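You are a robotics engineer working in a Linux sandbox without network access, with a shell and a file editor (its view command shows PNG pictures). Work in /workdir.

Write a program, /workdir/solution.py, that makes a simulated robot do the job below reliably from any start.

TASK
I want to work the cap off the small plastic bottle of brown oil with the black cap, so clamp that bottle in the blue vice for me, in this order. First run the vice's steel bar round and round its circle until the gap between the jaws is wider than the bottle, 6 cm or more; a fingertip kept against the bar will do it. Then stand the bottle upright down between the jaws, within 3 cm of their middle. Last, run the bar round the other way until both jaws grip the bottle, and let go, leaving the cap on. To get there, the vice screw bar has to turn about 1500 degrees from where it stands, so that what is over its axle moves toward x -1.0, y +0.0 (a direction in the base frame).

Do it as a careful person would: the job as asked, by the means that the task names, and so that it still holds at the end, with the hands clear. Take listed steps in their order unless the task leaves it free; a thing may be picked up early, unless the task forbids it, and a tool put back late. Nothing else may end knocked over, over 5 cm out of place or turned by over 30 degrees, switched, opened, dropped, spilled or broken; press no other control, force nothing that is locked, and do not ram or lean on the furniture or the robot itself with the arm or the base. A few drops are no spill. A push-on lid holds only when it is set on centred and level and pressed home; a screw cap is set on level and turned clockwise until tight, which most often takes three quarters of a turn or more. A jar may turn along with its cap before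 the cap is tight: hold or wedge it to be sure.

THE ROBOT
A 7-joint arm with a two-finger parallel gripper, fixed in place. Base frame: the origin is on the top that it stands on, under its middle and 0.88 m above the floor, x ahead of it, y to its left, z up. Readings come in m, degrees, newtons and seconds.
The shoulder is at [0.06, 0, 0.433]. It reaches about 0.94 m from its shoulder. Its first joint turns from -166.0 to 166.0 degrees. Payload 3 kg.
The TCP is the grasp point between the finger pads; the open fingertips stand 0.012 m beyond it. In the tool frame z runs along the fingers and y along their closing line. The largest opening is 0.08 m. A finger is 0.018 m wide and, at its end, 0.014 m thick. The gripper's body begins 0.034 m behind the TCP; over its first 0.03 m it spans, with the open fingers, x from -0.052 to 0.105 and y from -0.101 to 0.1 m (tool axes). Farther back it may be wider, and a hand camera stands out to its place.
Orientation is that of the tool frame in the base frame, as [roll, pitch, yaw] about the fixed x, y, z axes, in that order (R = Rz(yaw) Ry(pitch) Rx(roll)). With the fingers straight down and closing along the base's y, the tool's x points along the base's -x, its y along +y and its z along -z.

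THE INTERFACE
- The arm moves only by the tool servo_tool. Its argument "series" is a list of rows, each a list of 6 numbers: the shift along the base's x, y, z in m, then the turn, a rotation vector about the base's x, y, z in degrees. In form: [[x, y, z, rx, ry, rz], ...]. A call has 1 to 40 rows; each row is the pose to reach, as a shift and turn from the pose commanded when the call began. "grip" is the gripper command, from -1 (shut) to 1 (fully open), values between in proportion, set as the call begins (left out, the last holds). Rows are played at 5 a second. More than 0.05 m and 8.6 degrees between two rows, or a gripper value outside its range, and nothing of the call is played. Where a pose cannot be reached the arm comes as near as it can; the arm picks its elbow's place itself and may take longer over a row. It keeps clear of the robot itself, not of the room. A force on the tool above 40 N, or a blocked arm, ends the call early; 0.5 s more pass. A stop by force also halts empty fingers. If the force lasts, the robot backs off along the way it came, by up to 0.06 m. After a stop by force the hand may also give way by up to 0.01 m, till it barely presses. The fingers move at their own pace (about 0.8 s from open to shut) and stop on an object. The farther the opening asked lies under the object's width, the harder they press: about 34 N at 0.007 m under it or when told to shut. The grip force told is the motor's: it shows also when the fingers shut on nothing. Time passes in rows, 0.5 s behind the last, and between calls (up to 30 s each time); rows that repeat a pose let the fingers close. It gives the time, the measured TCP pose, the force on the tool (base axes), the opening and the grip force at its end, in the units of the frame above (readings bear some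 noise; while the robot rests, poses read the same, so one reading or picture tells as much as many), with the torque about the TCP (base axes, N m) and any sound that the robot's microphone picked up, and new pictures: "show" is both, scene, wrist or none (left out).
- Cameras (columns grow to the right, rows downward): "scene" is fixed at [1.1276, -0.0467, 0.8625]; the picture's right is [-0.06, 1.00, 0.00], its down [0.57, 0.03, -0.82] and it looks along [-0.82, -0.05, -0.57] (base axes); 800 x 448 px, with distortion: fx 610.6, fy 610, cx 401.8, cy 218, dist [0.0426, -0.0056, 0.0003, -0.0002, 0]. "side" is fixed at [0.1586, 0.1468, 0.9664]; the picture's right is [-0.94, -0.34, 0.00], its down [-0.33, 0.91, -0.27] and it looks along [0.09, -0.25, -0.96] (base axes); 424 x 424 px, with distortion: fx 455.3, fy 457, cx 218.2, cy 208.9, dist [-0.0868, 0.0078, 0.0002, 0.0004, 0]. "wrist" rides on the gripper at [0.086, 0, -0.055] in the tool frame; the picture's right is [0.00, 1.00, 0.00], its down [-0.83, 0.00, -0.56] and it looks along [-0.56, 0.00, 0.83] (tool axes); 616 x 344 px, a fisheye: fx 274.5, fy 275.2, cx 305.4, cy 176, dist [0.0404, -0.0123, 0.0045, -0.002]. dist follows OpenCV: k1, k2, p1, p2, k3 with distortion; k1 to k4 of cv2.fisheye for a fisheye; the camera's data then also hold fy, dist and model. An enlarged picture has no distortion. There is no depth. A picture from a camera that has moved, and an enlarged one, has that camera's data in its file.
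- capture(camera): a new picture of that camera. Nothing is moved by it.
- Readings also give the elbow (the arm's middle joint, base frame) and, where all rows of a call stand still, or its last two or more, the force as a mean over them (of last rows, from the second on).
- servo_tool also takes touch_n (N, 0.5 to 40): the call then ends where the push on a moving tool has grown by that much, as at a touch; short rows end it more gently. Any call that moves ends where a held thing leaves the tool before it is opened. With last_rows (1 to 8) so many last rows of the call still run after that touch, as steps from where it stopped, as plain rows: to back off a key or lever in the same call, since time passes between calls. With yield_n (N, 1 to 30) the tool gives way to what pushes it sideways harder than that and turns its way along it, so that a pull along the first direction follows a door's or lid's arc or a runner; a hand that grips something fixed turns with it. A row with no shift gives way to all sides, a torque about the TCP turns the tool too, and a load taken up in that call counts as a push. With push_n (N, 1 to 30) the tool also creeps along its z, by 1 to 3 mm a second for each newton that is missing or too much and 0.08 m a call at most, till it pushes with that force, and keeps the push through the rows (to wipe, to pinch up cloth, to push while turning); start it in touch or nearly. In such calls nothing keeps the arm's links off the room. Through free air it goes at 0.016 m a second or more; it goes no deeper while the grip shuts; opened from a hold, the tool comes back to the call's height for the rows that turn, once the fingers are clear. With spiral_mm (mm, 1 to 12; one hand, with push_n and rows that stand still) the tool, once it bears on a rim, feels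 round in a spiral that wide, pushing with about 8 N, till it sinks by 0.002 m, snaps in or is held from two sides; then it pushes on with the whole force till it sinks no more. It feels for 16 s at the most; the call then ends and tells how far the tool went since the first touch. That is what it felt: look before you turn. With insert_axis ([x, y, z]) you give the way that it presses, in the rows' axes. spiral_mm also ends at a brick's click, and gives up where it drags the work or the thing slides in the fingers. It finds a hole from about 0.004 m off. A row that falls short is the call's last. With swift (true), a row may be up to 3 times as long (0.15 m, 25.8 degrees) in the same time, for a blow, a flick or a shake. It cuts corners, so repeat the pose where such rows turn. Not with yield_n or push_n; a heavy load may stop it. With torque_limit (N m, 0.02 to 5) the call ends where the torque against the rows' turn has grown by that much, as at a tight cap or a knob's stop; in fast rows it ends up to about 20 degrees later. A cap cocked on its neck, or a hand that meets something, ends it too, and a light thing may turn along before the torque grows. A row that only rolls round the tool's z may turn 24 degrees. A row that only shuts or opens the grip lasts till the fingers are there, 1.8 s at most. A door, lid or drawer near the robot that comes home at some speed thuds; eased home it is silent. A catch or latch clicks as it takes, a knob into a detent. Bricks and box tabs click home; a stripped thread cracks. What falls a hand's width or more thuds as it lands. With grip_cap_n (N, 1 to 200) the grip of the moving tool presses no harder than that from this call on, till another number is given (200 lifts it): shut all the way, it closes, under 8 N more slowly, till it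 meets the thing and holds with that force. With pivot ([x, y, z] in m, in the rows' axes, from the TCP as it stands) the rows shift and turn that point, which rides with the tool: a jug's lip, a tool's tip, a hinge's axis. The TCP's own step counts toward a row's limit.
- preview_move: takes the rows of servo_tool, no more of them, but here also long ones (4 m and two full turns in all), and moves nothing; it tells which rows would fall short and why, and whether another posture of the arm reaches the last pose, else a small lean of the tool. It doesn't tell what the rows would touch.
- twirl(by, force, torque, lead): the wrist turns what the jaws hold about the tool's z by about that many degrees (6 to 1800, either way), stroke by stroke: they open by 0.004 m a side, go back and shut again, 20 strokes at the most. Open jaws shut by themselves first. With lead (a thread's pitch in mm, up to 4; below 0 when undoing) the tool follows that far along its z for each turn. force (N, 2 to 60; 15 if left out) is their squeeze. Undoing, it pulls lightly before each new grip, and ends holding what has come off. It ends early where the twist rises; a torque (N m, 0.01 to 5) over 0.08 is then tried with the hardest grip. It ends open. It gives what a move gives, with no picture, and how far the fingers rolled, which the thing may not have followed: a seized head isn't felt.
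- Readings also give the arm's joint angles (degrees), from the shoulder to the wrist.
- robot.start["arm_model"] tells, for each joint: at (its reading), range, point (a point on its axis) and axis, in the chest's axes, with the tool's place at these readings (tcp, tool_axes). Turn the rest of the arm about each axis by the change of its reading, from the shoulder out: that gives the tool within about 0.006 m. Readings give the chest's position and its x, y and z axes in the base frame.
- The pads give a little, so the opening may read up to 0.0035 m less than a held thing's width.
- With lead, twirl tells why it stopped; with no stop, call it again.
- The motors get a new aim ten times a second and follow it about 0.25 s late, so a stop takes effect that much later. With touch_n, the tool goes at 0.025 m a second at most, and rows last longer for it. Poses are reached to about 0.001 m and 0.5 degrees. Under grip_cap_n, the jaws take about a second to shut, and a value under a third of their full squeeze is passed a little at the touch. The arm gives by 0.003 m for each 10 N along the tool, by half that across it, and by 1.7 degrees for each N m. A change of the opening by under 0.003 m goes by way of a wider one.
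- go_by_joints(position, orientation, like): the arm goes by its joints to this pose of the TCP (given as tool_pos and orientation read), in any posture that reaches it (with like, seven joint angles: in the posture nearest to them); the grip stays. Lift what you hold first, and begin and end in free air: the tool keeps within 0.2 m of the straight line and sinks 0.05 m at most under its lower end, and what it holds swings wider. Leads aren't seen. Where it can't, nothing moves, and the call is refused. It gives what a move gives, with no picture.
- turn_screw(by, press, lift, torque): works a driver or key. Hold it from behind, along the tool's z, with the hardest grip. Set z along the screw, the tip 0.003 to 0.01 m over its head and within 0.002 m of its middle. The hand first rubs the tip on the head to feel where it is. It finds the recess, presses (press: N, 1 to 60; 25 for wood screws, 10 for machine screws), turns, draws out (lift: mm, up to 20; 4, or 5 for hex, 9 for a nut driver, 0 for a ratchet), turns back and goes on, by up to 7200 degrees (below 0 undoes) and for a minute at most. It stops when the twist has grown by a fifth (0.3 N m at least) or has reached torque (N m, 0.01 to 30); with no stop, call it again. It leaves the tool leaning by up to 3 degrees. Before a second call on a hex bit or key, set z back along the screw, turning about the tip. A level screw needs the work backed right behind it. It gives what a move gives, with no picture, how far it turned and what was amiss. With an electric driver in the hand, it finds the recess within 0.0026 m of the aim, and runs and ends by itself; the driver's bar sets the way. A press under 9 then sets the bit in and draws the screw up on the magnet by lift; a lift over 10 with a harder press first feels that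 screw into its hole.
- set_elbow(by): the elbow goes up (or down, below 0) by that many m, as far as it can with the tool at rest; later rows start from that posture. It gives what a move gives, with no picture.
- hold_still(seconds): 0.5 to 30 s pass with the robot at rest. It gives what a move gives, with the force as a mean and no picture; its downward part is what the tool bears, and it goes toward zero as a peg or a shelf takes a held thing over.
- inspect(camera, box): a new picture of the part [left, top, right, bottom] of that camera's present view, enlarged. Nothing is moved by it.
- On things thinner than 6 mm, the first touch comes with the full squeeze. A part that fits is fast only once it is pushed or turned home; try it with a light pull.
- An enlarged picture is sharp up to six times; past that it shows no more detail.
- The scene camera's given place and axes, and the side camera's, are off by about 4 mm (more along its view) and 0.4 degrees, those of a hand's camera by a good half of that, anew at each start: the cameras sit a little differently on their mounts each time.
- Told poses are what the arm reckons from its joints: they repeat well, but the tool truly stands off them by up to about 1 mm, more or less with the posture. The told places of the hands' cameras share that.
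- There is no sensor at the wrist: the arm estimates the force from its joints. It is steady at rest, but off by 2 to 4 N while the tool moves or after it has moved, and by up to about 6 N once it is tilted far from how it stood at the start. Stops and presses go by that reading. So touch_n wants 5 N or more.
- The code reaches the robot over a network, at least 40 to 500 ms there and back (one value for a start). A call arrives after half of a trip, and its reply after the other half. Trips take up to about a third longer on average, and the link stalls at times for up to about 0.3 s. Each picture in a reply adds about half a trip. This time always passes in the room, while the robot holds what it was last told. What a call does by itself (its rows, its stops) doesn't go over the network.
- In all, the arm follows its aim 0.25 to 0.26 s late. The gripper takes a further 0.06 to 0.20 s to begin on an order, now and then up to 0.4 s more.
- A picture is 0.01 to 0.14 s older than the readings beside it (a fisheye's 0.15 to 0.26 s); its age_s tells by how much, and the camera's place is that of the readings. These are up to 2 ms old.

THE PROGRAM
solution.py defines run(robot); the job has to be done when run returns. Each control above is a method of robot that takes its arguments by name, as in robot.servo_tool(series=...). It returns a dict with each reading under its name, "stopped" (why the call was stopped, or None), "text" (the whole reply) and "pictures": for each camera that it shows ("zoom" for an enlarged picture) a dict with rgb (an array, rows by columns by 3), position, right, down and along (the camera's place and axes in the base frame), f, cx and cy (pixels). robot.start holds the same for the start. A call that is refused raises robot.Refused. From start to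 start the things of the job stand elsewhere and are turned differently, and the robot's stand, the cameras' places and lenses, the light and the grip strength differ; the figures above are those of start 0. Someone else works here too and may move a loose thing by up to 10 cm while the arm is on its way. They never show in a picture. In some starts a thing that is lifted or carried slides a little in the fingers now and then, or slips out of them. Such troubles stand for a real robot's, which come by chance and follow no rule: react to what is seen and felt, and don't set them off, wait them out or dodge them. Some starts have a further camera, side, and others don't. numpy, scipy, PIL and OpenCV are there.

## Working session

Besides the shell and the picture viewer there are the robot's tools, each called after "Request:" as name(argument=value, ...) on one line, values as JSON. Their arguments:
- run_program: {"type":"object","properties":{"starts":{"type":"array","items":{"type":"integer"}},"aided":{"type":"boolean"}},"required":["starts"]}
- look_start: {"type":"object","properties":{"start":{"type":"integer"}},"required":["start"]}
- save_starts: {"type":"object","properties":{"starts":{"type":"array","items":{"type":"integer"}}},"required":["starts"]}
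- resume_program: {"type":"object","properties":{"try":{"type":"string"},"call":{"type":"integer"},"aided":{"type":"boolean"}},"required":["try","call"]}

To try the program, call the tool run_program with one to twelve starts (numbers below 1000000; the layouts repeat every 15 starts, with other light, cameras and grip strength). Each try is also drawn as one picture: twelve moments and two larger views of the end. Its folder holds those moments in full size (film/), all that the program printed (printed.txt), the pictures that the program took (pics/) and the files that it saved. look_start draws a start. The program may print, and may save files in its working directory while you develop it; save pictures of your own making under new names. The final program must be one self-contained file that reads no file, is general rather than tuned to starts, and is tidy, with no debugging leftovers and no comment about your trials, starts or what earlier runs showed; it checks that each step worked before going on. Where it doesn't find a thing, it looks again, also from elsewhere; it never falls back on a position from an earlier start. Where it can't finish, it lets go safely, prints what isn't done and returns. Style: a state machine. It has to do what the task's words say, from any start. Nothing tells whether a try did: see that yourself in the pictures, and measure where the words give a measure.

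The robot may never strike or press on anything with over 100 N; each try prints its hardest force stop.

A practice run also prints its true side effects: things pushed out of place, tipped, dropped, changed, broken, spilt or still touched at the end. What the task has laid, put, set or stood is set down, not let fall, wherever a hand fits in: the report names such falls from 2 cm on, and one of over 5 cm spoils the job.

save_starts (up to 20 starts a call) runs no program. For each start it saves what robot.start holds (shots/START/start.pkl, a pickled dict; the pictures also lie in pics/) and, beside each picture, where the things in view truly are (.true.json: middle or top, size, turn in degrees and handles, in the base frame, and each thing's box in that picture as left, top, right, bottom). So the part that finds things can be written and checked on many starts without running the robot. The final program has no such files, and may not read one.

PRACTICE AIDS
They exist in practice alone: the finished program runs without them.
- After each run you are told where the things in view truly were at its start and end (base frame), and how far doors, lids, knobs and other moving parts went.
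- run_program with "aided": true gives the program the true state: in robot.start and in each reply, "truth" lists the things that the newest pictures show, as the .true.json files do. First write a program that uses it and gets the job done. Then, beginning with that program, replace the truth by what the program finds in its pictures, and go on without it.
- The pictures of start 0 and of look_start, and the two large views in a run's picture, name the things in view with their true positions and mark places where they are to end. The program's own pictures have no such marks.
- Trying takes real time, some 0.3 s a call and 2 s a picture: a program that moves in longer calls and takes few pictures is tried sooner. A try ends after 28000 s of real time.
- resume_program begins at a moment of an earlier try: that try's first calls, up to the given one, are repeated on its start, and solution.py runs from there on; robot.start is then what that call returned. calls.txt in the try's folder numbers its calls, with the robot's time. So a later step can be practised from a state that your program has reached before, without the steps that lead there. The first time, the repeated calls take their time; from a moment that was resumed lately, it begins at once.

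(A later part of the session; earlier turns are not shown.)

```bash
cd /workdir; mkdir -p dev; cat > dev/mont.py <<'E'
import pickle,cv2,numpy as np,sys
def load(s): return pickle.load(open(f'/workdir/shots/{s}/start.pkl','rb'))
def mont(ims,cols):
    h,w=ims[0].shape[:2]
    while len(ims)%cols: ims.append(np.zeros_like(ims[0]))
    return np.vstack([np.hstack(ims[i:i+cols]) for i in range(0,len(ims),cols)])
if __name__=='__main__':
    cv2.imwrite('dev/m_scene.png',mont([load(s)['pictures']['scene']['rgb'][:,:,::-1] for s in (1,2,4,7,11,14)],2))
    cv2.imwrite('dev/m_wrist.png',mont([load(s)['pictures']['wrist']['rgb'][:,:,::-1] for s in (1,2,4,5,6,9,11,14,19)],3))
E
python3 dev/mont.py
```

```text
(no output)
```

View /workdir/dev/m_scene.png

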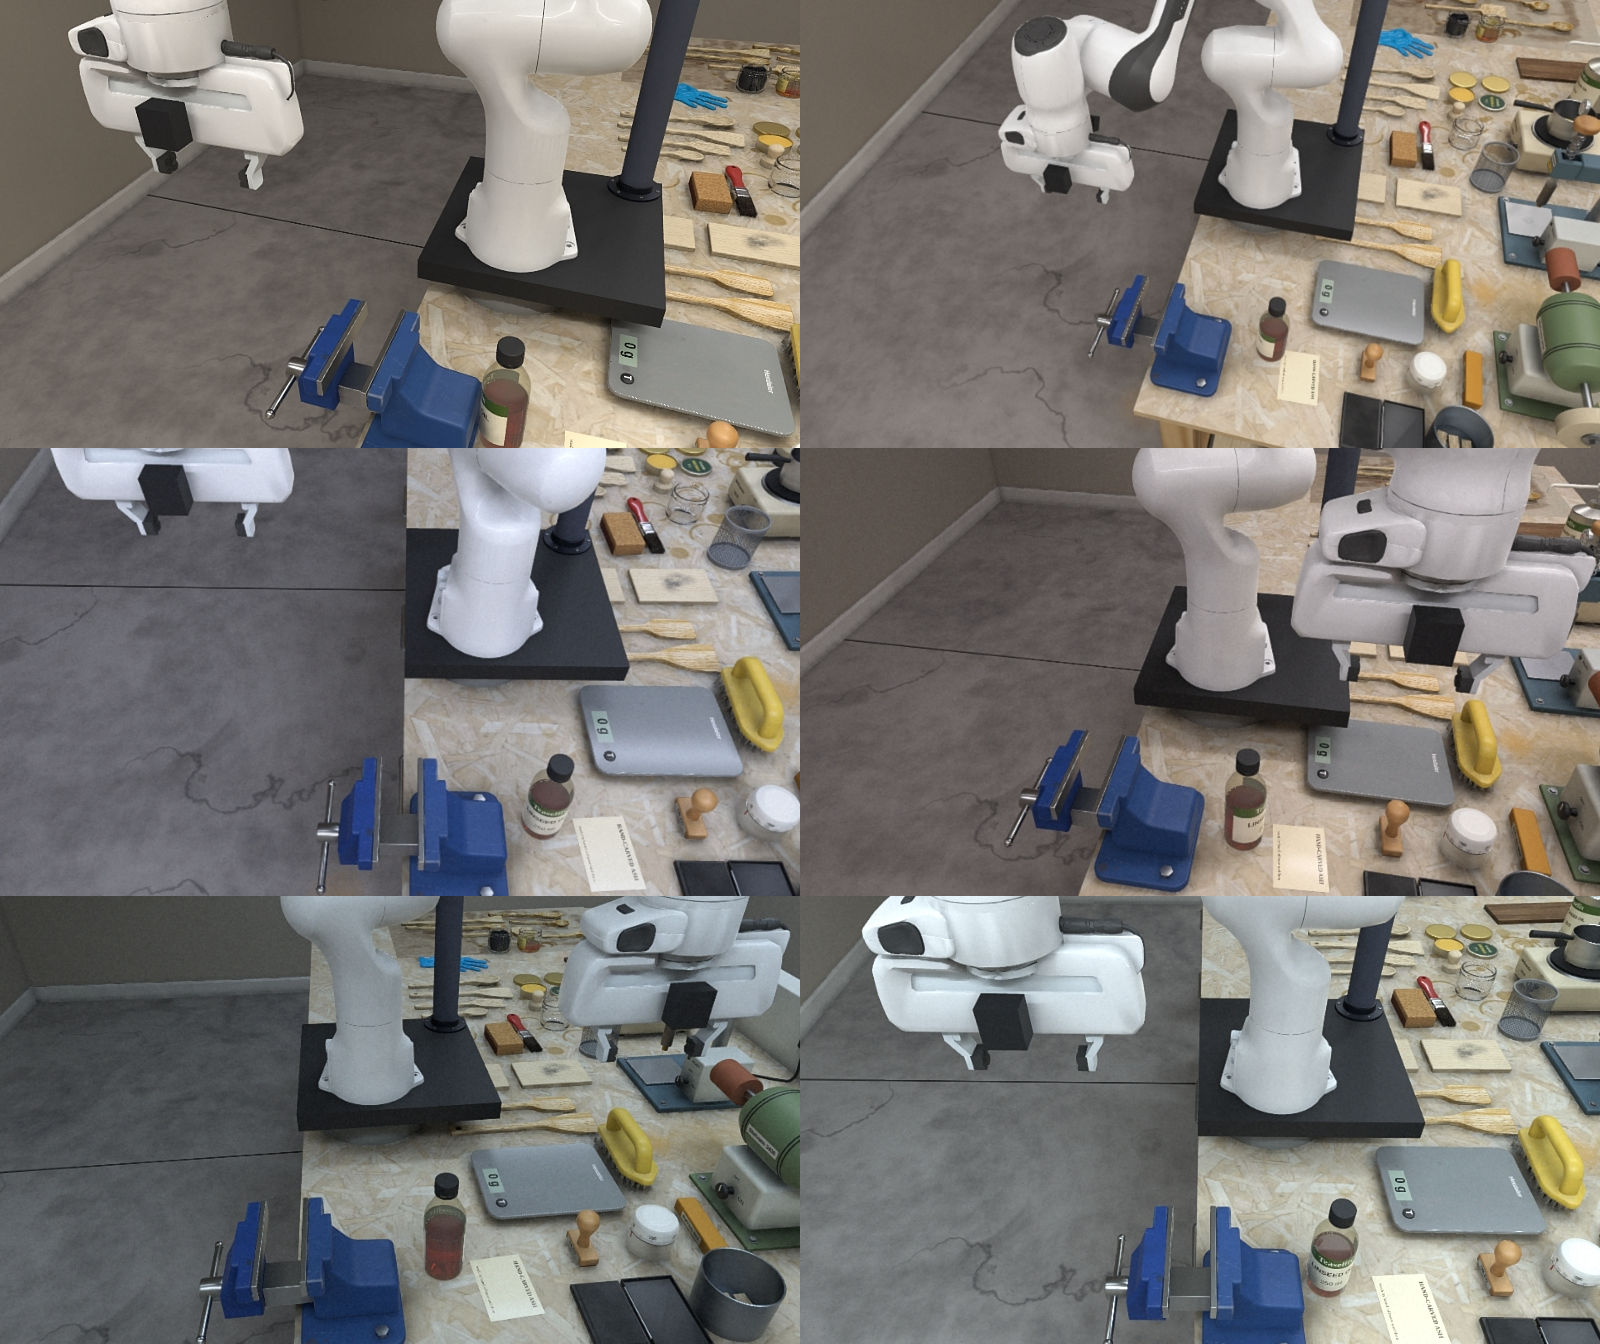

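View /workdir/dev/m_wrist.png

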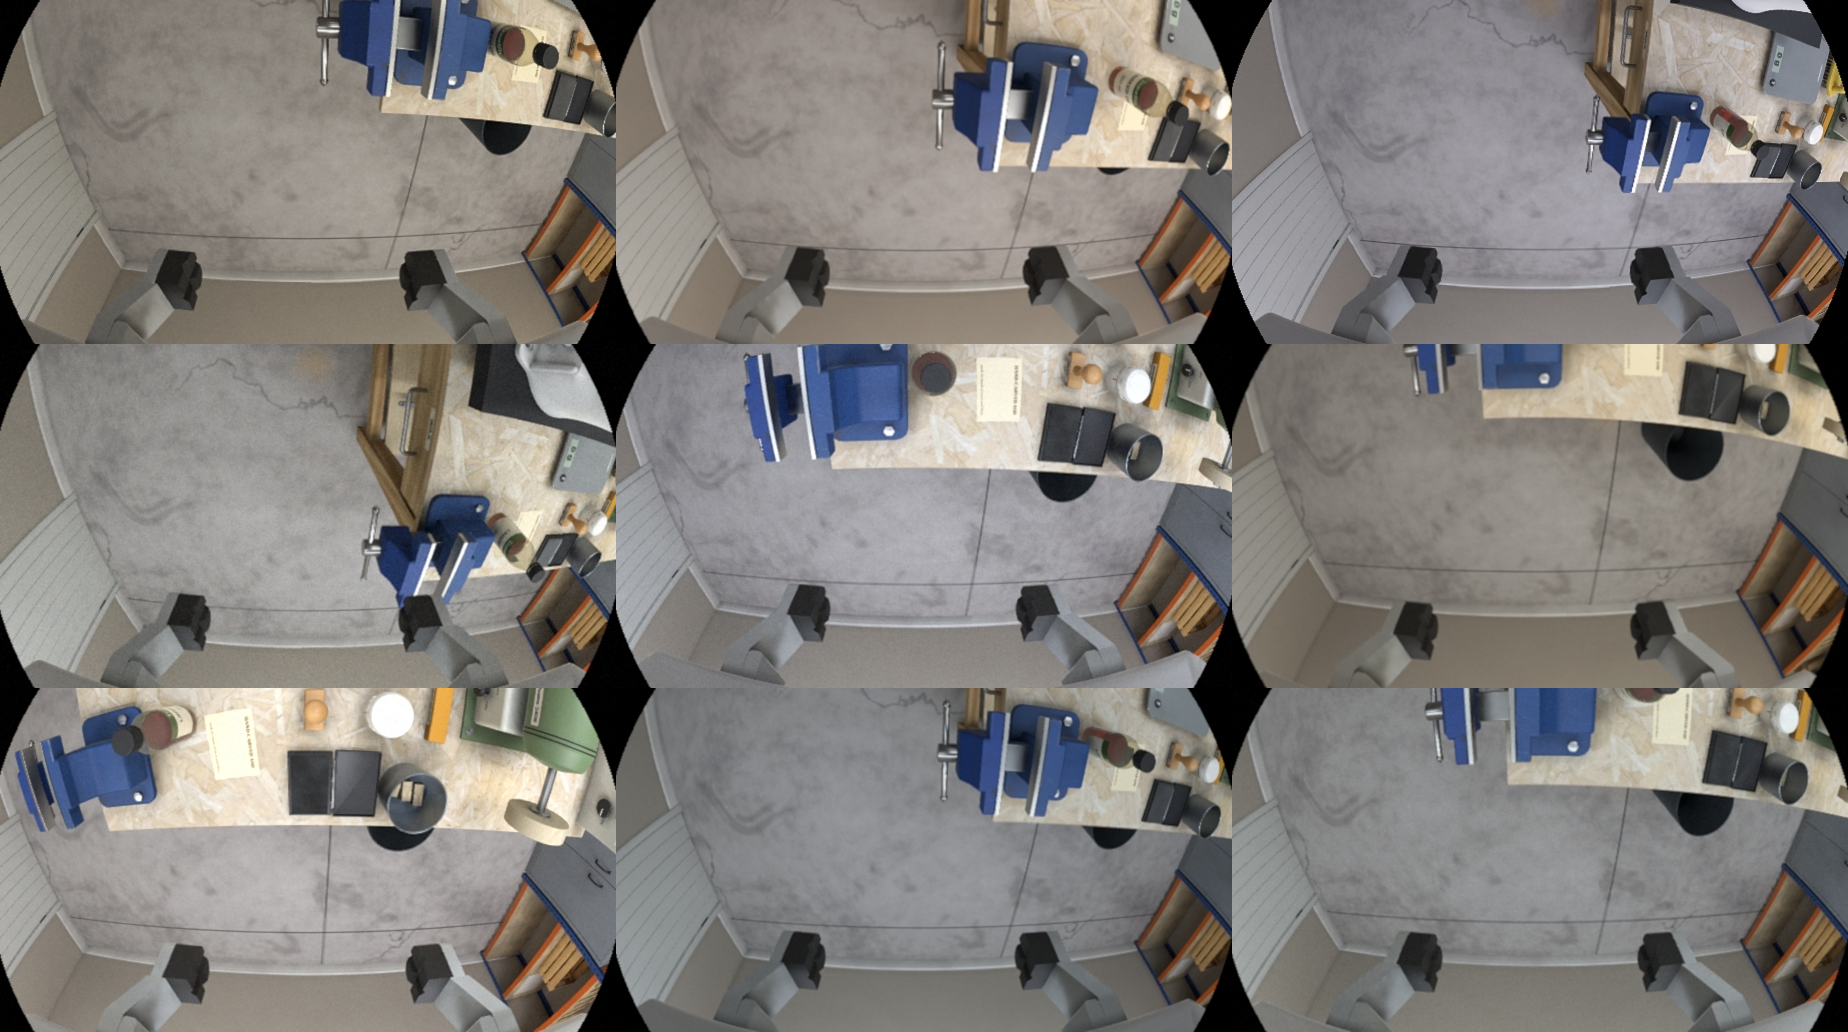

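```bash
cd /workdir; cat > dev/kin.py <<'E'
import pickle,numpy as np
from scipy.spatial.transform import Rotation as Ro
d=pickle.load(open('/workdir/shots/0/start.pkl','rb')); M=d['arm_model']; C=np.array(d['chest position'])
def fk(q):
    R=np.eye(3);t=np.zeros(3);P=[];A=[]
    for i in range(7):
        p=np.array(M['point'][i]);a=np.array(M['axis'][i]);a=a/np.linalg.norm(a)
        P.append(R@p+t+C);A.append(R@a)
        Ri=Ro.from_rotvec(a*np.radians(q[i]-M['at'][i])).as_matrix()
        t=t+R@(p-Ri@p);R=R@Ri
    return R@np.array(M['tcp'])+t+C,R@np.array(M['tool_axes']).T,np.array(P),np.array(A)
lim=np.array(M['range'])
def ik(q,p,Rt,n=60):
    q=np.array(q,float)
    for _ in range(n):
        x,R,P,A=fk(q)
        e=np.r_[p-x,Ro.from_matrix(Rt@R.T).as_rotvec()]
        if np.linalg.norm(e)<1e-5:break
        J=np.vstack([np.cross(A,x-P).T,A.T])
        dq=J.T@np.linalg.solve(J@J.T+1e-4*np.eye(6),e)
        q=np.clip(q+np.degrees(dq)*min(1,0.3/np.abs(dq).max()),lim[:,0],lim[:,1])
    return q,np.linalg.norm(e)
def line(q,p,Rt,n=30):
    x,R,_,_=fk(q);rv=Ro.from_matrix(Rt@R.T).as_rotvec()
    for k in range(1,n+1):
        q,e=ik(q,x+(p-x)*k/n,Ro.from_rotvec(rv*k/n).as_matrix()@R)
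    return q,e
if __name__=='__main__':
    np.set_printoptions(precision=2,suppress=True)
    for name,Rc in (('camup',np.array([[0,0,1],[1,0,0],[0,1,0]]).T),('cam-x',np.array([[-1,0,0],[0,0,1],[0,1,0]]).T)):
      for s in (0,1,10,11):
        q0=pickle.load(open(f'/workdir/shots/{s}/start.pkl','rb'))['joint angles']
        for x in (.35,.45):
            q,e=line(q0,np.array([x,-.33,.25]),Rc)
            q,e=line(q,np.array([x+.055,-.25,.046]),Rc)
            Q=[]
            for a in np.radians(np.arange(0,360,15)):
                q,e=ik(q,np.array([x+.055*np.cos(a),-.25,.046+.055*np.sin(a)]),Rc);Q.append(q)
            print(name,s,x,np.min(Q,0).round(),np.max(Q,0).round(),round(e,4))
E
python3 dev/kin.py
cat > solution.py <<'E'
import numpy as np
from scipy.spatial.transform import Rotation as Ro
DOWN=np.diag([-1.,1,-1])
def rot(ax,deg): return Ro.from_euler(ax,deg,degrees=True).as_matrix()
class A:
    def __init__(s,r): s.r=r; s.l=r.start
    @property
    def p(s): return np.array(s.l['tool_pos'])
    @property
    def R(s): return Ro.from_euler('xyz',s.l['orientation'],degrees=True).as_matrix()
    def go(s,p,R=None,step=.04,**k):
        R=s.R if R is None else R
        d=np.array(p)-s.p; rv=np.degrees(Ro.from_matrix(R@s.R.T).as_rotvec())
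        n=int(max(1,np.ceil(np.linalg.norm(d)/step),np.ceil(np.linalg.norm(rv)/7)))
        s.l=s.r.servo_tool(series=[list(np.r_[d,rv]*i/n) for i in range(1,n+1)],**k)
        print('go',np.round(p,3),'\n',s.l['text'])
def run(robot):
    a=A(robot)
    T={t['name']:t for t in (robot.start['truth'] if isinstance(robot.start['truth'],list) else robot.start['truth']['things'])}
    print(robot.start['truth'])
    x=T['vice jaw']['centre'][0]; b=np.array(T['linseed oil bottle']['centre'])
    robot.inspect(camera='scene',box=[300,270,470,410])
    robot.inspect(camera='scene',box=[450,270,550,370])
    Ry=rot('z',-90)@DOWN
    def look(p,R,**k):
        a.go(p,R,**k); robot.capture(camera='wrist')
    look([x,-.2,.30],Ry)
    look([x,-.28,.25],rot('x',34)@Ry)
    look([x,-.34,.17],rot('x',34)@Ry)
    look([x,-.34,.10],rot('x',90)@Ry)
    look([x,-.32,.03],rot('x',90)@Ry)
    look([x,-.30,.046],rot('x',90)@Ry,grip=-1)
    a.go([x,-.34,.2],rot('x',45)@Ry,grip=1)
    look([x-.05,-.17,.22],DOWN)
    look([x-.11,-.2,.12],DOWN)
    a.go([x-.05,-.17,.27],DOWN)
    look([b[0]-.06,b[1],.24],DOWN)
    look([b[0],b[1],.20],DOWN)
    look([b[0],b[1],.20],Ry)
    look([b[0],b[1]+.1,.20],Ry)
E
```

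```text
camup 0 0.35 [-62.  60.  -2.  79.  28. 105.   6.] [-58.  80.   4. 100.  35. 108.  16.] 0.0
camup 0 0.45 [-57.  66.   2.  58.  35. 108.  15.] [-53.  89.   8.  88.  41. 113.  28.] 0.0
camup 1 0.35 [-33.  72. -37.  75.  51. 123. -13.] [-26.  87. -30.  96.  62. 128.   2.] 0.0
camup 1 0.45 [-34.  75. -34.  55.  61. 126.  -0.] [-26.  93. -26.  84.  72. 130.  19.] 0.0
camup 10 0.35 [  86.  -87. -153.   81.    4.   97.   27.] [  96.  -69. -146.  102.   11.   99.   35.] 0.0
camup 10 0.45 [  95.  -95. -150.   60.   10.   99.   32.] [ 109.  -75. -144.   90.   16.  105.   41.] 0.0
camup 11 0.35 [-37.  68. -31.  76.  48. 120. -10.] [-31.  85. -24.  97.  57. 124.   4.] 0.0
camup 11 0.45 [-38.  72. -27.  55.  56. 122.   2.] [-31.  92. -19.  85.  66. 126.  20.] 0.0
cam-x 0 0.35 [-61.  60.  -3.  79.  29. 105. -84.] [-57.  80.   3. 100.  36. 109. -74.] 0.0
cam-x 0 0.45 [-57.  66.   2.  58.  35. 108. -75.] [-53.  89.   8.  88.  42. 113. -62.] 0.0
cam-x 1 0.35 [ -36.   69.  -33.   76.   49.  121. -101.] [-29.  85. -26.  97.  58. 125. -86.] 0.0
cam-x 1 0.45 [-36.  73. -30.  55.  58. 124. -89.] [-29.  92. -22.  85.  68. 127. -70.] 0.0
cam-x 10 0.35 [  70.  -96. -140.   81.  -11.   97.  -50.] [  84.  -81. -132.  102.   -5.  100.  -43.] 0.0
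cam-x 10 0.45 [  82.  -99. -138.   60.   -5.   98.  -49.] [ 104.  -86. -129.   91.    6.  104.  -39.] 0.0
cam-x 11 0.35 [ -34.   70.  -35.   76.   50.  122. -102.] [-28.  86. -27.  97.  60. 126. -87.] 0.0
cam-x 11 0.45 [-36.  73. -30.  55.  58. 124. -89.] [-29.  92. -22.  85.  68. 128. -70.] 0.0
```

Request:
run_program(starts=[0], aided=true)

```text
start 0: the program ran to its end; ended at 32 s after 28 calls; force stops 0; side effects: none; picture: runs/002_start0/film.png
truly, at the start (base frame, m): vice screw bar middle [0.35, -0.23, 0.046], turned to 2700.0 degrees (shut 0.0, open 200.0); linseed oil bottle middle [0.317, 0.087, 0.079], turned -82.0 degrees; vice jaw middle [0.35, -0.155, 0.07], slid to 0.045 (shut 0.0, open 0.08)
truly, at the end (base frame, m): vice screw bar middle [0.35, -0.23, 0.046], turned to 2700.0 degrees (shut 0.0, open 200.0); linseed oil bottle middle [0.317, 0.087, 0.079], turned -82.0 degrees; vice jaw middle [0.35, -0.155, 0.07], slid to 0.045 (shut 0.0, open 0.08); lid middle [0.317, 0.087, 0.154], turned -82.0 degrees; pasteboard care card middle [0.35, 0.155, 0.0], turned 4.0 degrees; bench scale tare button middle [0.205, 0.184, 0.019], slid to -0.0 (shut 0.0, open 0.002); rubber stamp middle [0.3, 0.28, 0.039], turned 0.0 degrees; ink pad middle [0.415, 0.274, 0.007], turned 0.0 degrees
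truly, parts that move: vice screw bar turns from 0 (shut) to 200 (open) degrees: 2700 at the start, 2700 to 2700 on the way, 2700 at the end; vice jaw slides from 0 (shut) to 80 (open) mm: 45 at the start, 45 to 45 on the way, 45 at the end; bench scale tare button slides from 0 (shut) to 2 (open) mm: -0 at the start, -0 to -0 on the way, -0 at the end; wax drawer slides from 0 (shut) to 330 (open) mm: 0 at the start, 0 to 0 on the way, 0 at the end
 z of: [200.0, -160.0]
chest position: [0.0001, 0.0001, 0.433]
chest axes: [[1.0, 0.0001, 0.0], [-0.0001, 1.0, 0.0], [0.0, 0.0, 1.0]]
go [0.257 0.087 0.24 ] 
 clock: 27.5
tool_pos: [0.2904, -0.1078, 0.263]
orientation: [179.8, -0.2, 180.0]
force: [-0.6, -0.2, -0.7]
moment: [-0.03, -0.07, -0.03]
gripper_width: 0.08
grasp_force: 0.0
joint angles: [-82.1, -98.4, 81.8, 173.7, 82.6, 99.4, -75.8]
elbow: [0.098, 0.3228, 0.399]
out of reach, approached as far as the arm can: row 2 (row 2: joint 2, 4 at its end (1 is at the shoulder); short by 0.012 m and 0.0 degrees)
joints allow a turn about the tool's z of: [190.0, -130.0]
chest position: [0.0001, -0.0, 0.433]
chest axes: [[1.0, 0.0, 0.0], [0.0, 1.0, 0.0], [0.0, 0.0, 1.0]]
go [0.317 0.087 0.2  ] 
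 clock: 28.8
tool_pos: [0.294, -0.0983, 0.2597]
orientation: [179.8, -0.2, 179.9]
force: [0.5, 0.7, -0.2]
moment: [0.08, 0.16, 0.0]
gripper_width: 0.08
grasp_force: 0.1
joint angles: [-79.5, -98.4, 82.7, 174.0, 83.4, 99.4, -73.4]
elbow: [0.0829, 0.3239, 0.398]
out of reach, approached as far as the arm can: row 1 (row 1: joint 2, 4 at its end (1 is at the shoulder); short by 0.024 m and 0.0 degrees)
joints allow a turn about the tool's z of: [190.0, -130.0]
chest position: [0.0001, -0.0, 0.433]
chest axes: [[1.0, 0.0, 0.0], [0.0, 1.0, 0.0], [0.0, 0.0, 1.0]]
go [0.317 0.087 0.2  ] 
 clock: 30.1
tool_pos: [0.2962, -0.0914, 0.2582]
orientation: [179.8, -0.7, 176.6]
force: [-0.5, -0.6, -0.4]
moment: [0.09, -0.11, -0.05]
gripper_width: 0.08
grasp_force: 0.0
joint angles: [-78.0, -98.3, 83.1, 173.8, 83.4, 99.5, -68.4]
elbow: [0.0752, 0.3239, 0.3969]
out of reach, approached as far as the arm can: row 1 (row 1: joint 2, 4 at its end (1 is at the shoulder); short by 0.008 m and 3.0 degrees)
joints allow a turn about the tool's z of: [180.0, -140.0]
chest position: [0.0001, -0.0, 0.433]
chest axes: [[1.0, 0.0, 0.0], [0.0, 1.0, 0.0], [0.0, 0.0, 1.0]]
go [0.317 0.187 0.2  ] 
 clock: 31.4
tool_pos: [0.2992, -0.0819, 0.2567]
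orientation: [179.7, -0.7, 173.3]
force: [-1.4, 0.1, 0.1]
moment: [0.09, -0.18, 0.11]
gripper_width: 0.08
grasp_force: 0.0
joint angles: [-75.6, -98.3, 83.4, 173.9, 83.8, 99.5, -62.7]
elbow: [0.0607, 0.325, 0.397]
out of reach, approached as far as the arm can: row 1 (row 1: joint 2, 4 at its end (1 is at the shoulder); short by 0.012 m and 3.0 degrees)
joints allow a turn about the tool's z of: [180.0, -140.0]
chest position: [0.0001, -0.0, 0.433]
chest axes: [[1.0, 0.0, 0.0], [0.0, 1.0, 0.0], [0.0, 0.0, 1.0]]
```

```bash
cd /workdir; ls runs runs/002_start0 runs/002_start0/pics; cat runs/002_start0/calls.txt | cut -c1-150; grep -v -e chest -e gripper_w -e grasp_f -e moment runs/002_start0/printed.txt | cut -c1-220
```

```text
runs:
002_start0

runs/002_start0:
calls.txt
film
film.png
pics
printed.txt
solution.py

runs/002_start0/pics:
000_scene.json
000_scene.png
000_side.json
000_side.png
000_wrist.json
000_wrist.png
001_zoom.json
001_zoom.png
002_zoom.json
002_zoom.png
004_wrist.json
004_wrist.png
007_wrist.json
007_wrist.png
009_wrist.json
009_wrist.png
011_wrist.json
011_wrist.png
014_wrist.json
014_wrist.png
016_wrist.json
016_wrist.png
020_wrist.json
020_wrist.png
022_wrist.json
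022_wrist.png
026_wrist.json
026_wrist.png
028_wrist.json
028_wrist.png
030_wrist.json
030_wrist.png
033_wrist.json
033_wrist.png
1 0.2 s inspect
2 0.6 s inspect
3 4.1 s servo_tool
4 4.3 s capture
5 6.2 s servo_tool
6 6.4 s capture
7 7.9 s servo_tool
8 8.1 s capture
9 10.5 s servo_tool
10 10.8 s capture
11 12.0 s servo_tool
12 12.3 s capture
13 13.8 s servo_tool
14 14.1 s capture
15 16.3 s servo_tool
16 20.1 s servo_tool
17 20.3 s capture
18 23.0 s servo_tool
19 23.3 s capture
20 25.7 s servo_tool
21 27.5 s servo_tool
22 27.8 s capture
23 28.8 s servo_tool
24 29.1 s capture
25 30.1 s servo_tool
26 30.3 s capture
27 31.4 s servo_tool
28 31.6 s capture
[{'name': 'vice screw bar', 'centre': [0.35, -0.23, 0.046], 'handles': [[0.35, -0.232, 0.046]], 'moves': 'turns', 'axis': [0.0, -1.0, 0.0], 'pivot': [0.35, -0.214, 0.046], 'now': 2700.0, 'shut_open': [0.0, 200.0]}, {'nam
go [ 0.35 -0.2   0.3 ] 
 clock: 4.1
tool_pos: [0.3498, -0.1994, 0.2993]
orientation: [-179.8, 0.1, 89.9]
force: [-0.7, -0.1, 0.0]
joint angles: [-64.6, -24.8, 33.8, 162.5, 20.7, 40.5, 40.8]
elbow: [0.0709, 0.083, 0.7491]
joints allow a turn about the tool's z of: [110.0, -310.0]
go [ 0.35 -0.28  0.25] 
 clock: 6.2
tool_pos: [0.3496, -0.2805, 0.2501]
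orientation: [179.6, -34.1, 90.4]
force: [1.4, -1.8, 0.4]
joint angles: [-72.8, 8.9, 20.5, 136.7, 19.4, 63.9, 24.9]
elbow: [0.1249, -0.1111, 0.7329]
joints allow a turn about the tool's z of: [90.0, -290.0]
go [ 0.35 -0.34  0.17] 
 clock: 7.9
tool_pos: [0.3507, -0.3405, 0.17]
orientation: [179.8, -34.2, 90.0]
force: [0.6, -0.9, 1.6]
joint angles: [-75.0, 26.5, 18.9, 126.3, 12.2, 57.9, 25.1]
elbow: [0.1399, -0.1971, 0.6811]
joints allow a turn about the tool's z of: [100.0, -280.0]
go [ 0.35 -0.34  0.1 ] 
 clock: 10.5
tool_pos: [0.3492, -0.3396, 0.1009]
orientation: [-116.1, -89.5, 26.2]
force: [1.0, -3.0, 0.2]
joint angles: [-78.5, 72.6, 18.3, 76.9, 17.8, 114.8, 26.4]
elbow: [0.15, -0.3131, 0.453]
joints allow a turn about the tool's z of: [110.0, -260.0]
go [ 0.35 -0.32  0.03] 
 clock: 12.0
tool_pos: [0.3509, -0.32, 0.0296]
orientation: [101.3, -90.0, 168.8]
force: [0.9, -3.6, -0.1]
joint angles: [-76.0, 82.2, 16.9, 70.1, 16.8, 112.3, 23.9]
elbow: [0.1619, -0.308, 0.3981]
joints allow a turn about the tool's z of: [110.0, -250.0]
go [ 0.35  -0.3    0.046] 
 clock: 13.8
tool_pos: [0.3497, -0.2997, 0.0457]
orientation: [-179.9, -90.0, 90.0]
force: [1.9, -3.3, -0.8]
joint angles: [-77.7, 77.1, 18.4, 79.5, 16.5, 108.2, 23.9]
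elbow: [0.155, -0.3118, 0.4269]
joints allow a turn about the tool's z of: [120.0, -250.0]
go [ 0.35 -0.34  0.2 ] 
 clock: 16.3
tool_pos: [0.3494, -0.3398, 0.1999]
orientation: [179.5, -45.0, 90.4]
force: [0.2, -1.6, 0.6]
joint angles: [-77.5, 28.4, 19.7, 119.5, 14.4, 73.0, 23.8]
elbow: [0.1337, -0.207, 0.674]
joints allow a turn about the tool's z of: [100.0, -280.0]
go [ 0.3  -0.17  0.22] 
 clock: 20.1
tool_pos: [0.3001, -0.1703, 0.2201]
orientation: [-179.9, 0.0, 179.9]
force: [-0.2, -0.2, -0.8]
joint angles: [-66.3, -18.0, 41.0, 173.8, 30.9, 22.9, -55.6]
elbow: [0.0941, 0.0572, 0.7531]
joints allow a turn about the tool's z of: [200.0, -150.0]
go [ 0.24 -0.2   0.12] 
 clock: 23.0
tool_pos: [0.2408, -0.1998, 0.1201]
orientation: [-179.8, 0.1, 180.0]
force: [-0.2, 0.0, -0.2]
joint angles: [-164.9, -22.6, 140.2, 163.3, 94.8, 14.2, -117.4]
elbow: [0.2481, -0.004, 0.7001]
joints allow a turn about the tool's z of: [230.0, -90.0]
go [ 0.3  -0.17  0.27] 
 clock: 25.7
tool_pos: [0.2995, -0.1699, 0.2699]
orientation: [179.8, -0.2, 180.0]
force: [-1.2, 0.7, 0.4]
joint angles: [-82.2, -44.2, 60.1, 170.4, 52.4, 49.8, -71.0]
elbow: [0.1049, 0.1989, 0.6881]
joints allow a turn about the tool's z of: [200.0, -160.0]
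go [0.257 0.087 0.24 ] 
 clock: 27.5
tool_pos: [0.2904, -0.1078, 0.263]
orientation: [179.8, -0.2, 180.0]
force: [-0.6, -0.2, -0.7]
joint angles: [-82.1, -98.4, 81.8, 173.7, 82.6, 99.4, -75.8]
elbow: [0.098, 0.3228, 0.399]
out of reach, approached as far as the arm can: row 2 (row 2: joint 2, 4 at its end (1 is at the shoulder); short by 0.012 m and 0.0 degrees)
joints allow a turn about the tool's z of: [190.0, -130.0]
go [0.317 0.087 0.2  ] 
 clock: 28.8
tool_pos: [0.294, -0.0983, 0.2597]
orientation: [179.8, -0.2, 179.9]
force: [0.5, 0.7, -0.2]
joint angles: [-79.5, -98.4, 82.7, 174.0, 83.4, 99.4, -73.4]
elbow: [0.0829, 0.3239, 0.398]
out of reach, approached as far as the arm can: row 1 (row 1: joint 2, 4 at its end (1 is at the shoulder); short by 0.024 m and 0.0 degrees)
joints allow a turn about the tool's z of: [190.0, -130.0]
go [0.317 0.087 0.2  ] 
 clock: 30.1
tool_pos: [0.2962, -0.0914, 0.2582]
orientation: [179.8, -0.7, 176.6]
force: [-0.5, -0.6, -0.4]
joint angles: [-78.0, -98.3, 83.1, 173.8, 83.4, 99.5, -68.4]
elbow: [0.0752, 0.3239, 0.3969]
out of reach, approached as far as the arm can: row 1 (row 1: joint 2, 4 at its end (1 is at the shoulder); short by 0.008 m and 3.0 degrees)
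joints allow a turn about the tool's z of: [180.0, -140.0]
go [0.317 0.187 0.2  ] 
 clock: 31.4
tool_pos: [0.2992, -0.0819, 0.2567]
orientation: [179.7, -0.7, 173.3]
force: [-1.4, 0.1, 0.1]
joint angles: [-75.6, -98.3, 83.4, 173.9, 83.8, 99.5, -62.7]
elbow: [0.0607, 0.325, 0.397]
out of reach, approached as far as the arm can: row 1 (row 1: joint 2, 4 at its end (1 is at the shoulder); short by 0.012 m and 3.0 degrees)
joints allow a turn about the tool's z of: [180.0, -140.0]
```

View /workdir/runs/002_start0/film.png

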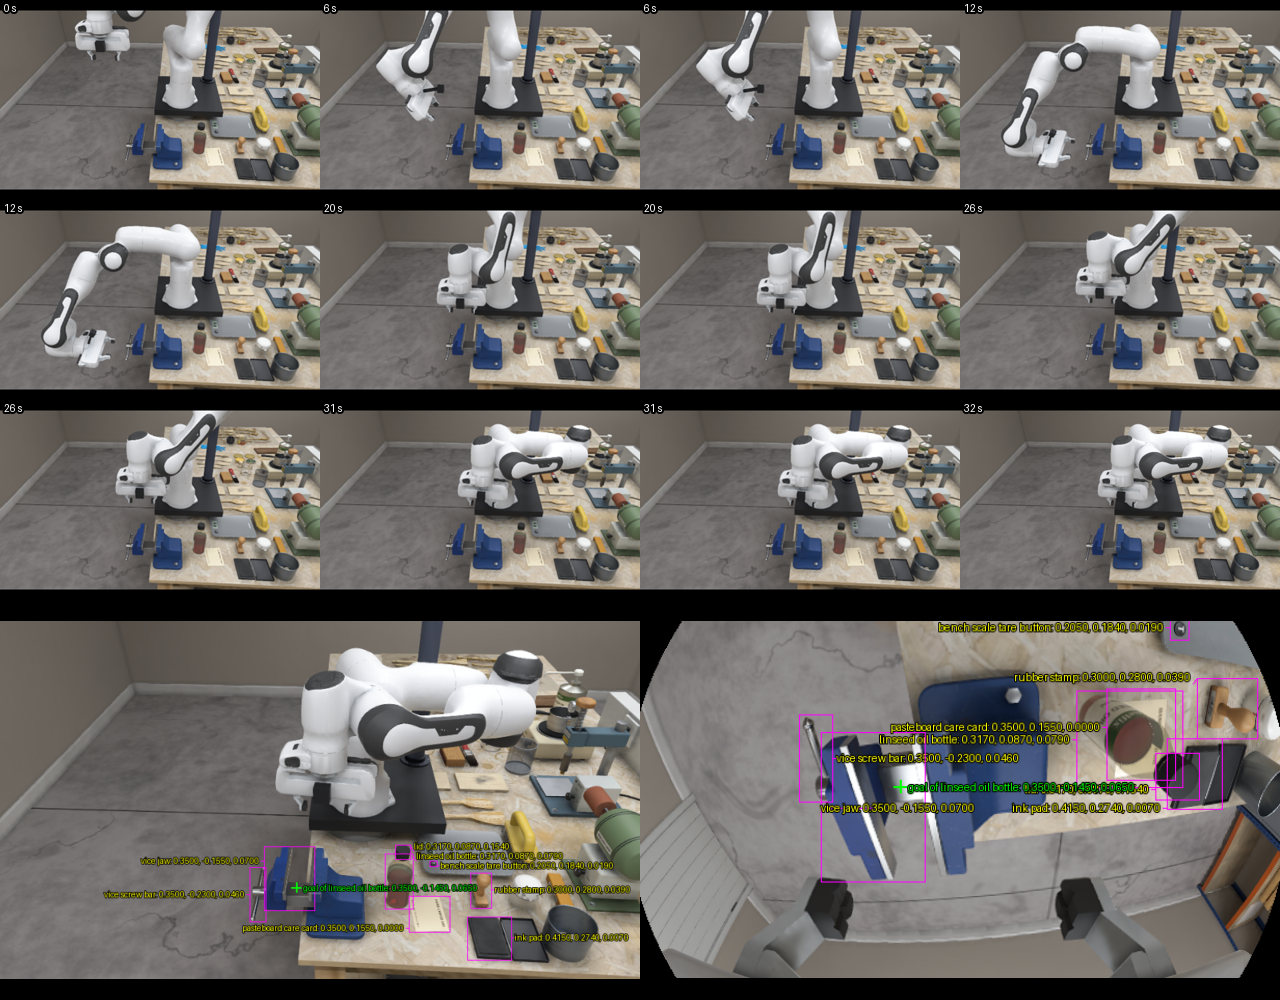

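```bash
cd /workdir; python3 -c "
import cv2,glob,sys
sys.path.insert(0,'dev')
from mont import mont
fs=sorted(glob.glob('runs/002_start0/pics/0*_wrist.png'))[1:10]
cv2.imwrite('dev/m.png',mont([cv2.imread(f) for f in fs],3))
for n in (1,2): print(cv2.imread(f'runs/002_start0/pics/00{n}_zoom.png').shape)
"; cat runs/002_start0/pics/001_zoom.json
```

```text
(448, 800, 3)
(448, 800, 3)
{"position": [1.1276, -0.0467, 0.8625], "right": [-0.0559, 0.9984, 0.0], "down": [0.5712, 0.032, -0.8202], "along": [-0.8189, -0.0459, -0.5721], "f": 1962.0, "cx": 453.6, "cy": -166.9, "age_s": 0.03}
```

View /workdir/dev/m.png

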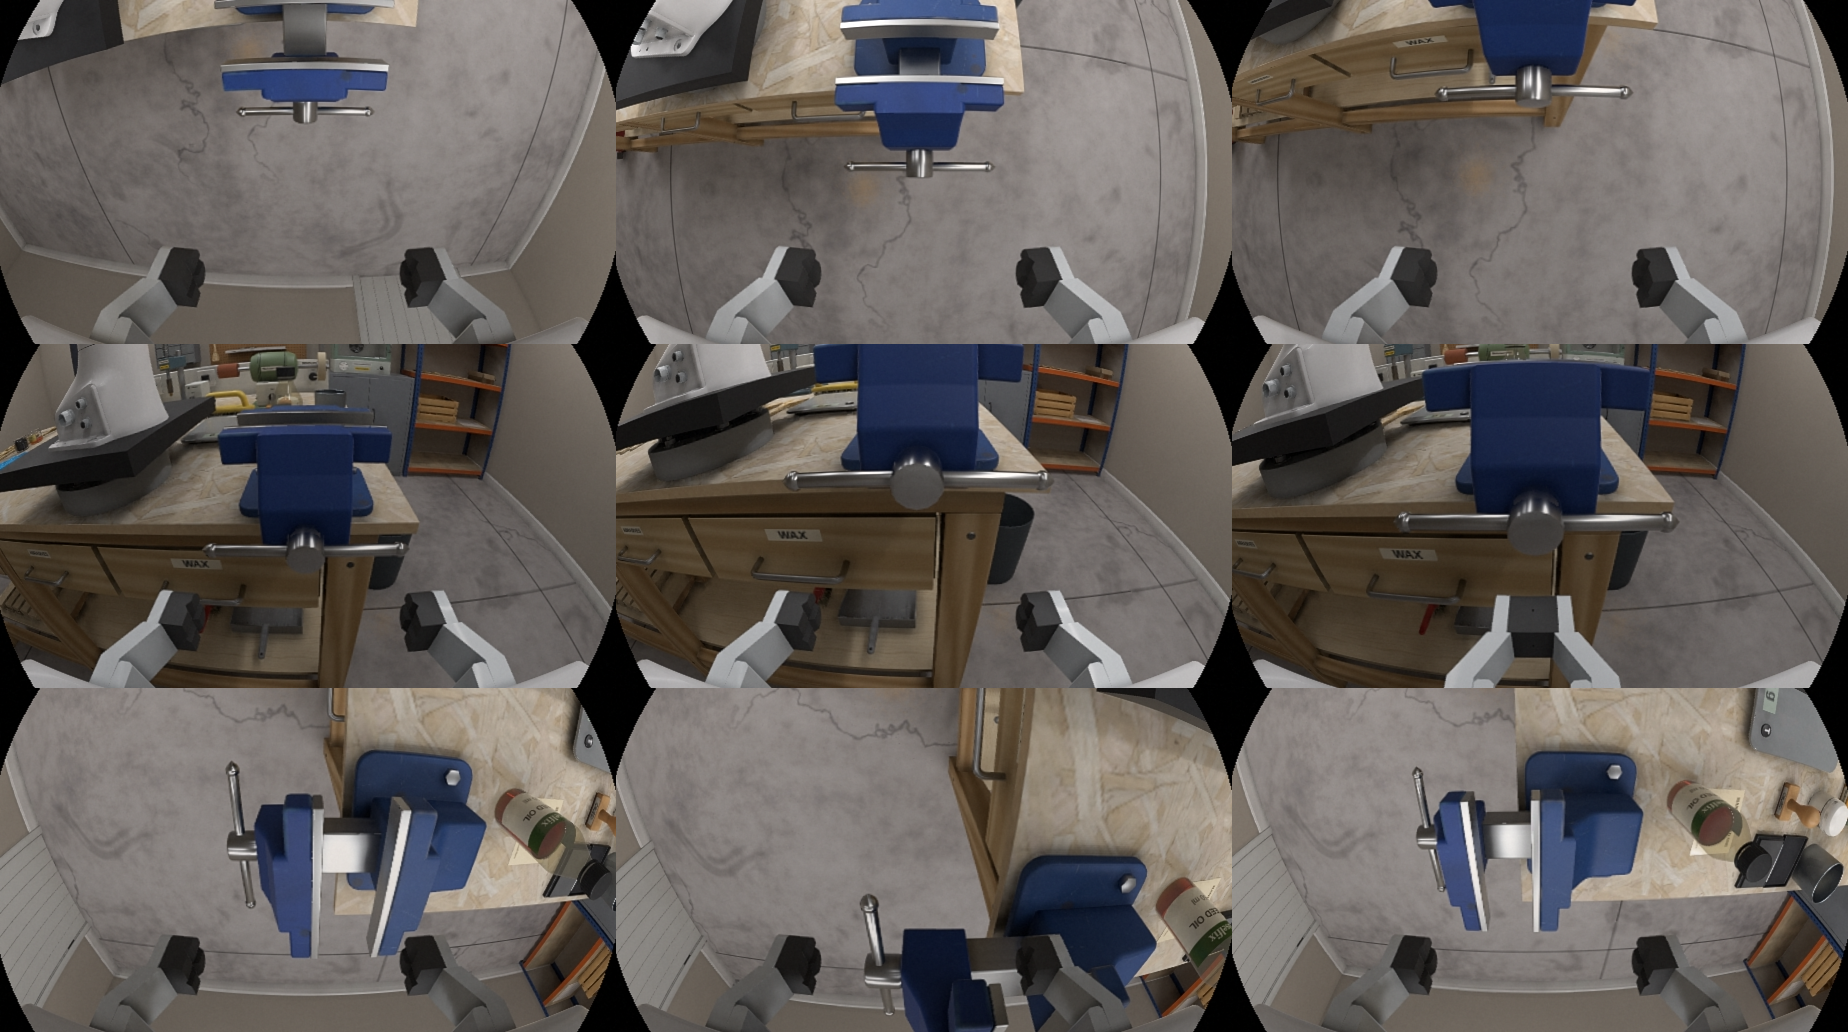

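View /workdir/runs/002_start0/pics/001_zoom.png

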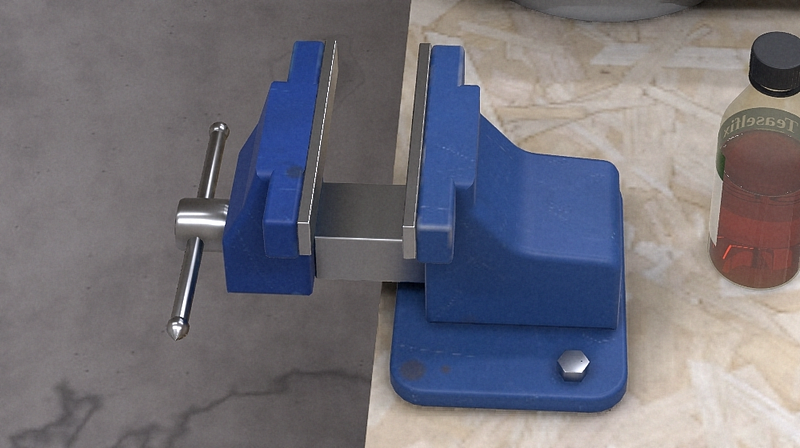

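View /workdir/runs/002_start0/pics/002_zoom.png

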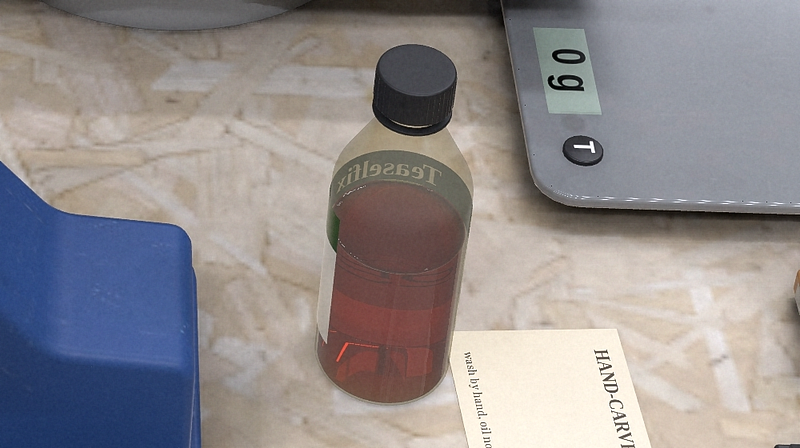

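```bash
cd /workdir; cat > dev/cam.py <<'E'
import json,cv2,numpy as np
def loadpic(path):
    c=json.load(open(path.replace('.png','.json'))); c['rgb']=cv2.imread(path)[:,:,::-1].copy(); return c
def axes(c): return np.array([c['right'],c['down'],c['along']],float)
def project(c,P):
    P=np.asarray(P,float); v=(P-np.array(c['position']))@axes(c).T
    x,y,z=v[...,0],v[...,1],v[...,2]; k=c.get('dist')
    if c.get('model')=='fisheye':
        r=np.hypot(x,y)+1e-12; t=np.arctan2(r,z); s=t*(1+k[0]*t**2+k[1]*t**4+k[2]*t**6+k[3]*t**8)/r
        a,b=x*s,y*s
    else:
        a,b=x/z,y/z
        if k is not None:
            r2=a*a+b*b; s=1+k[0]*r2+k[1]*r2**2+k[4]*r2**3
            a,b=a*s+2*k[2]*a*b+k[3]*(r2+2*a*a), b*s+k[2]*(r2+2*b*b)+2*k[3]*a*b
    return np.stack([c['f']*a+c['cx'],c.get('fy',c['f'])*b+c['cy']],-1)
def ray(c,uv):
    K=np.array([[c['f'],0,c['cx']],[0,c.get('fy',c['f']),c['cy']],[0,0,1.]]); uv=np.array(uv,float).reshape(-1,1,2)
    if c.get('model')=='fisheye': n=cv2.fisheye.undistortPoints(uv,K,np.array(c['dist'],float))
    else: n=cv2.undistortPoints(uv,K,np.array(c.get('dist',[0]*5),float))
    d=np.c_[n.reshape(-1,2),np.ones(len(n))]@axes(c); return (d/np.linalg.norm(d,axis=1,keepdims=True)).squeeze()
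def tri(obs):
    A=np.zeros((3,3));b=np.zeros(3)
    for c,uv in obs:
        d=ray(c,uv);M=np.eye(3)-np.outer(d,d);A+=M;b+=M@np.array(c['position'])
    return np.linalg.solve(A,b)
def onplane(c,uv,ax,val):
    d=ray(c,uv);p=np.array(c['position']);return p+d*(val-p[ax])/d[ax]
def ortho(c,o,u,v,ur,vr,res):
    U,V=np.meshgrid(np.arange(ur[0],ur[1],res),np.arange(vr[0],vr[1],res))
    P=np.array(o)+U[...,None]*np.array(u)+V[...,None]*np.array(v)
    m=project(c,P).astype(np.float32)
    return cv2.remap(c['rgb'],m[...,0],m[...,1],cv2.INTER_CUBIC)
def grid(im,ur,vr,res,step=.01):
    im=im.copy()
    for u in np.arange(np.ceil(ur[0]/step-1e-6)*step,ur[1],step):
        x=int(round((u-ur[0])/res)); im[::6,x:x+1]=(255,255,0); cv2.putText(im,f'{u*100:.0f}',(x+1,10),0,.35,(255,255,0))
    for v in np.arange(np.ceil(vr[0]/step-1e-6)*step,vr[1],step):
        y=int(round((v-vr[0])/res)); im[y:y+1,::6]=(255,255,0); cv2.putText(im,f'{v*100:.0f}',(0,y-1),0,.35,(255,255,0))
    return im
E
cat > dev/t1.py <<'E'
import sys; sys.path.insert(0,'dev')
from cam import *
from mont import mont
L=lambda n:loadpic(f'runs/002_start0/pics/{n}.png')
ims=[]
for n,box in (('004_wrist',(200,0,410,140)),('007_wrist',(200,0,410,190)),('020_wrist',(215,60,495,280)),('011_wrist',(195,50,415,240))):
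    im=L(n)['rgb'][box[1]:box[3],box[0]:box[2]]; k=3.4
    im=cv2.resize(im,None,fx=k,fy=k,interpolation=cv2.INTER_CUBIC)
    for u in range(box[0]//10*10+10,box[2],10):
        x=int((u-box[0]+.5)*k); im[::8,x:x+1]=(255,255,0); cv2.putText(im,str(u),(x-10,10),0,.33,(255,255,0))
    for v in range(box[1]//10*10+10,box[3],10):
        y=int((v-box[1]+.5)*k); im[y:y+1,::8]=(255,255,0); cv2.putText(im,str(v),(0,y),0,.33,(255,255,0))
    o=np.zeros((750,955,3),np.uint8); o[:im.shape[0],:im.shape[1]]=im; ims.append(o[:,:,::-1])
cv2.imwrite('dev/m.png',mont(ims,2))
E
python3 dev/t1.py
```

```text
(no output)
```

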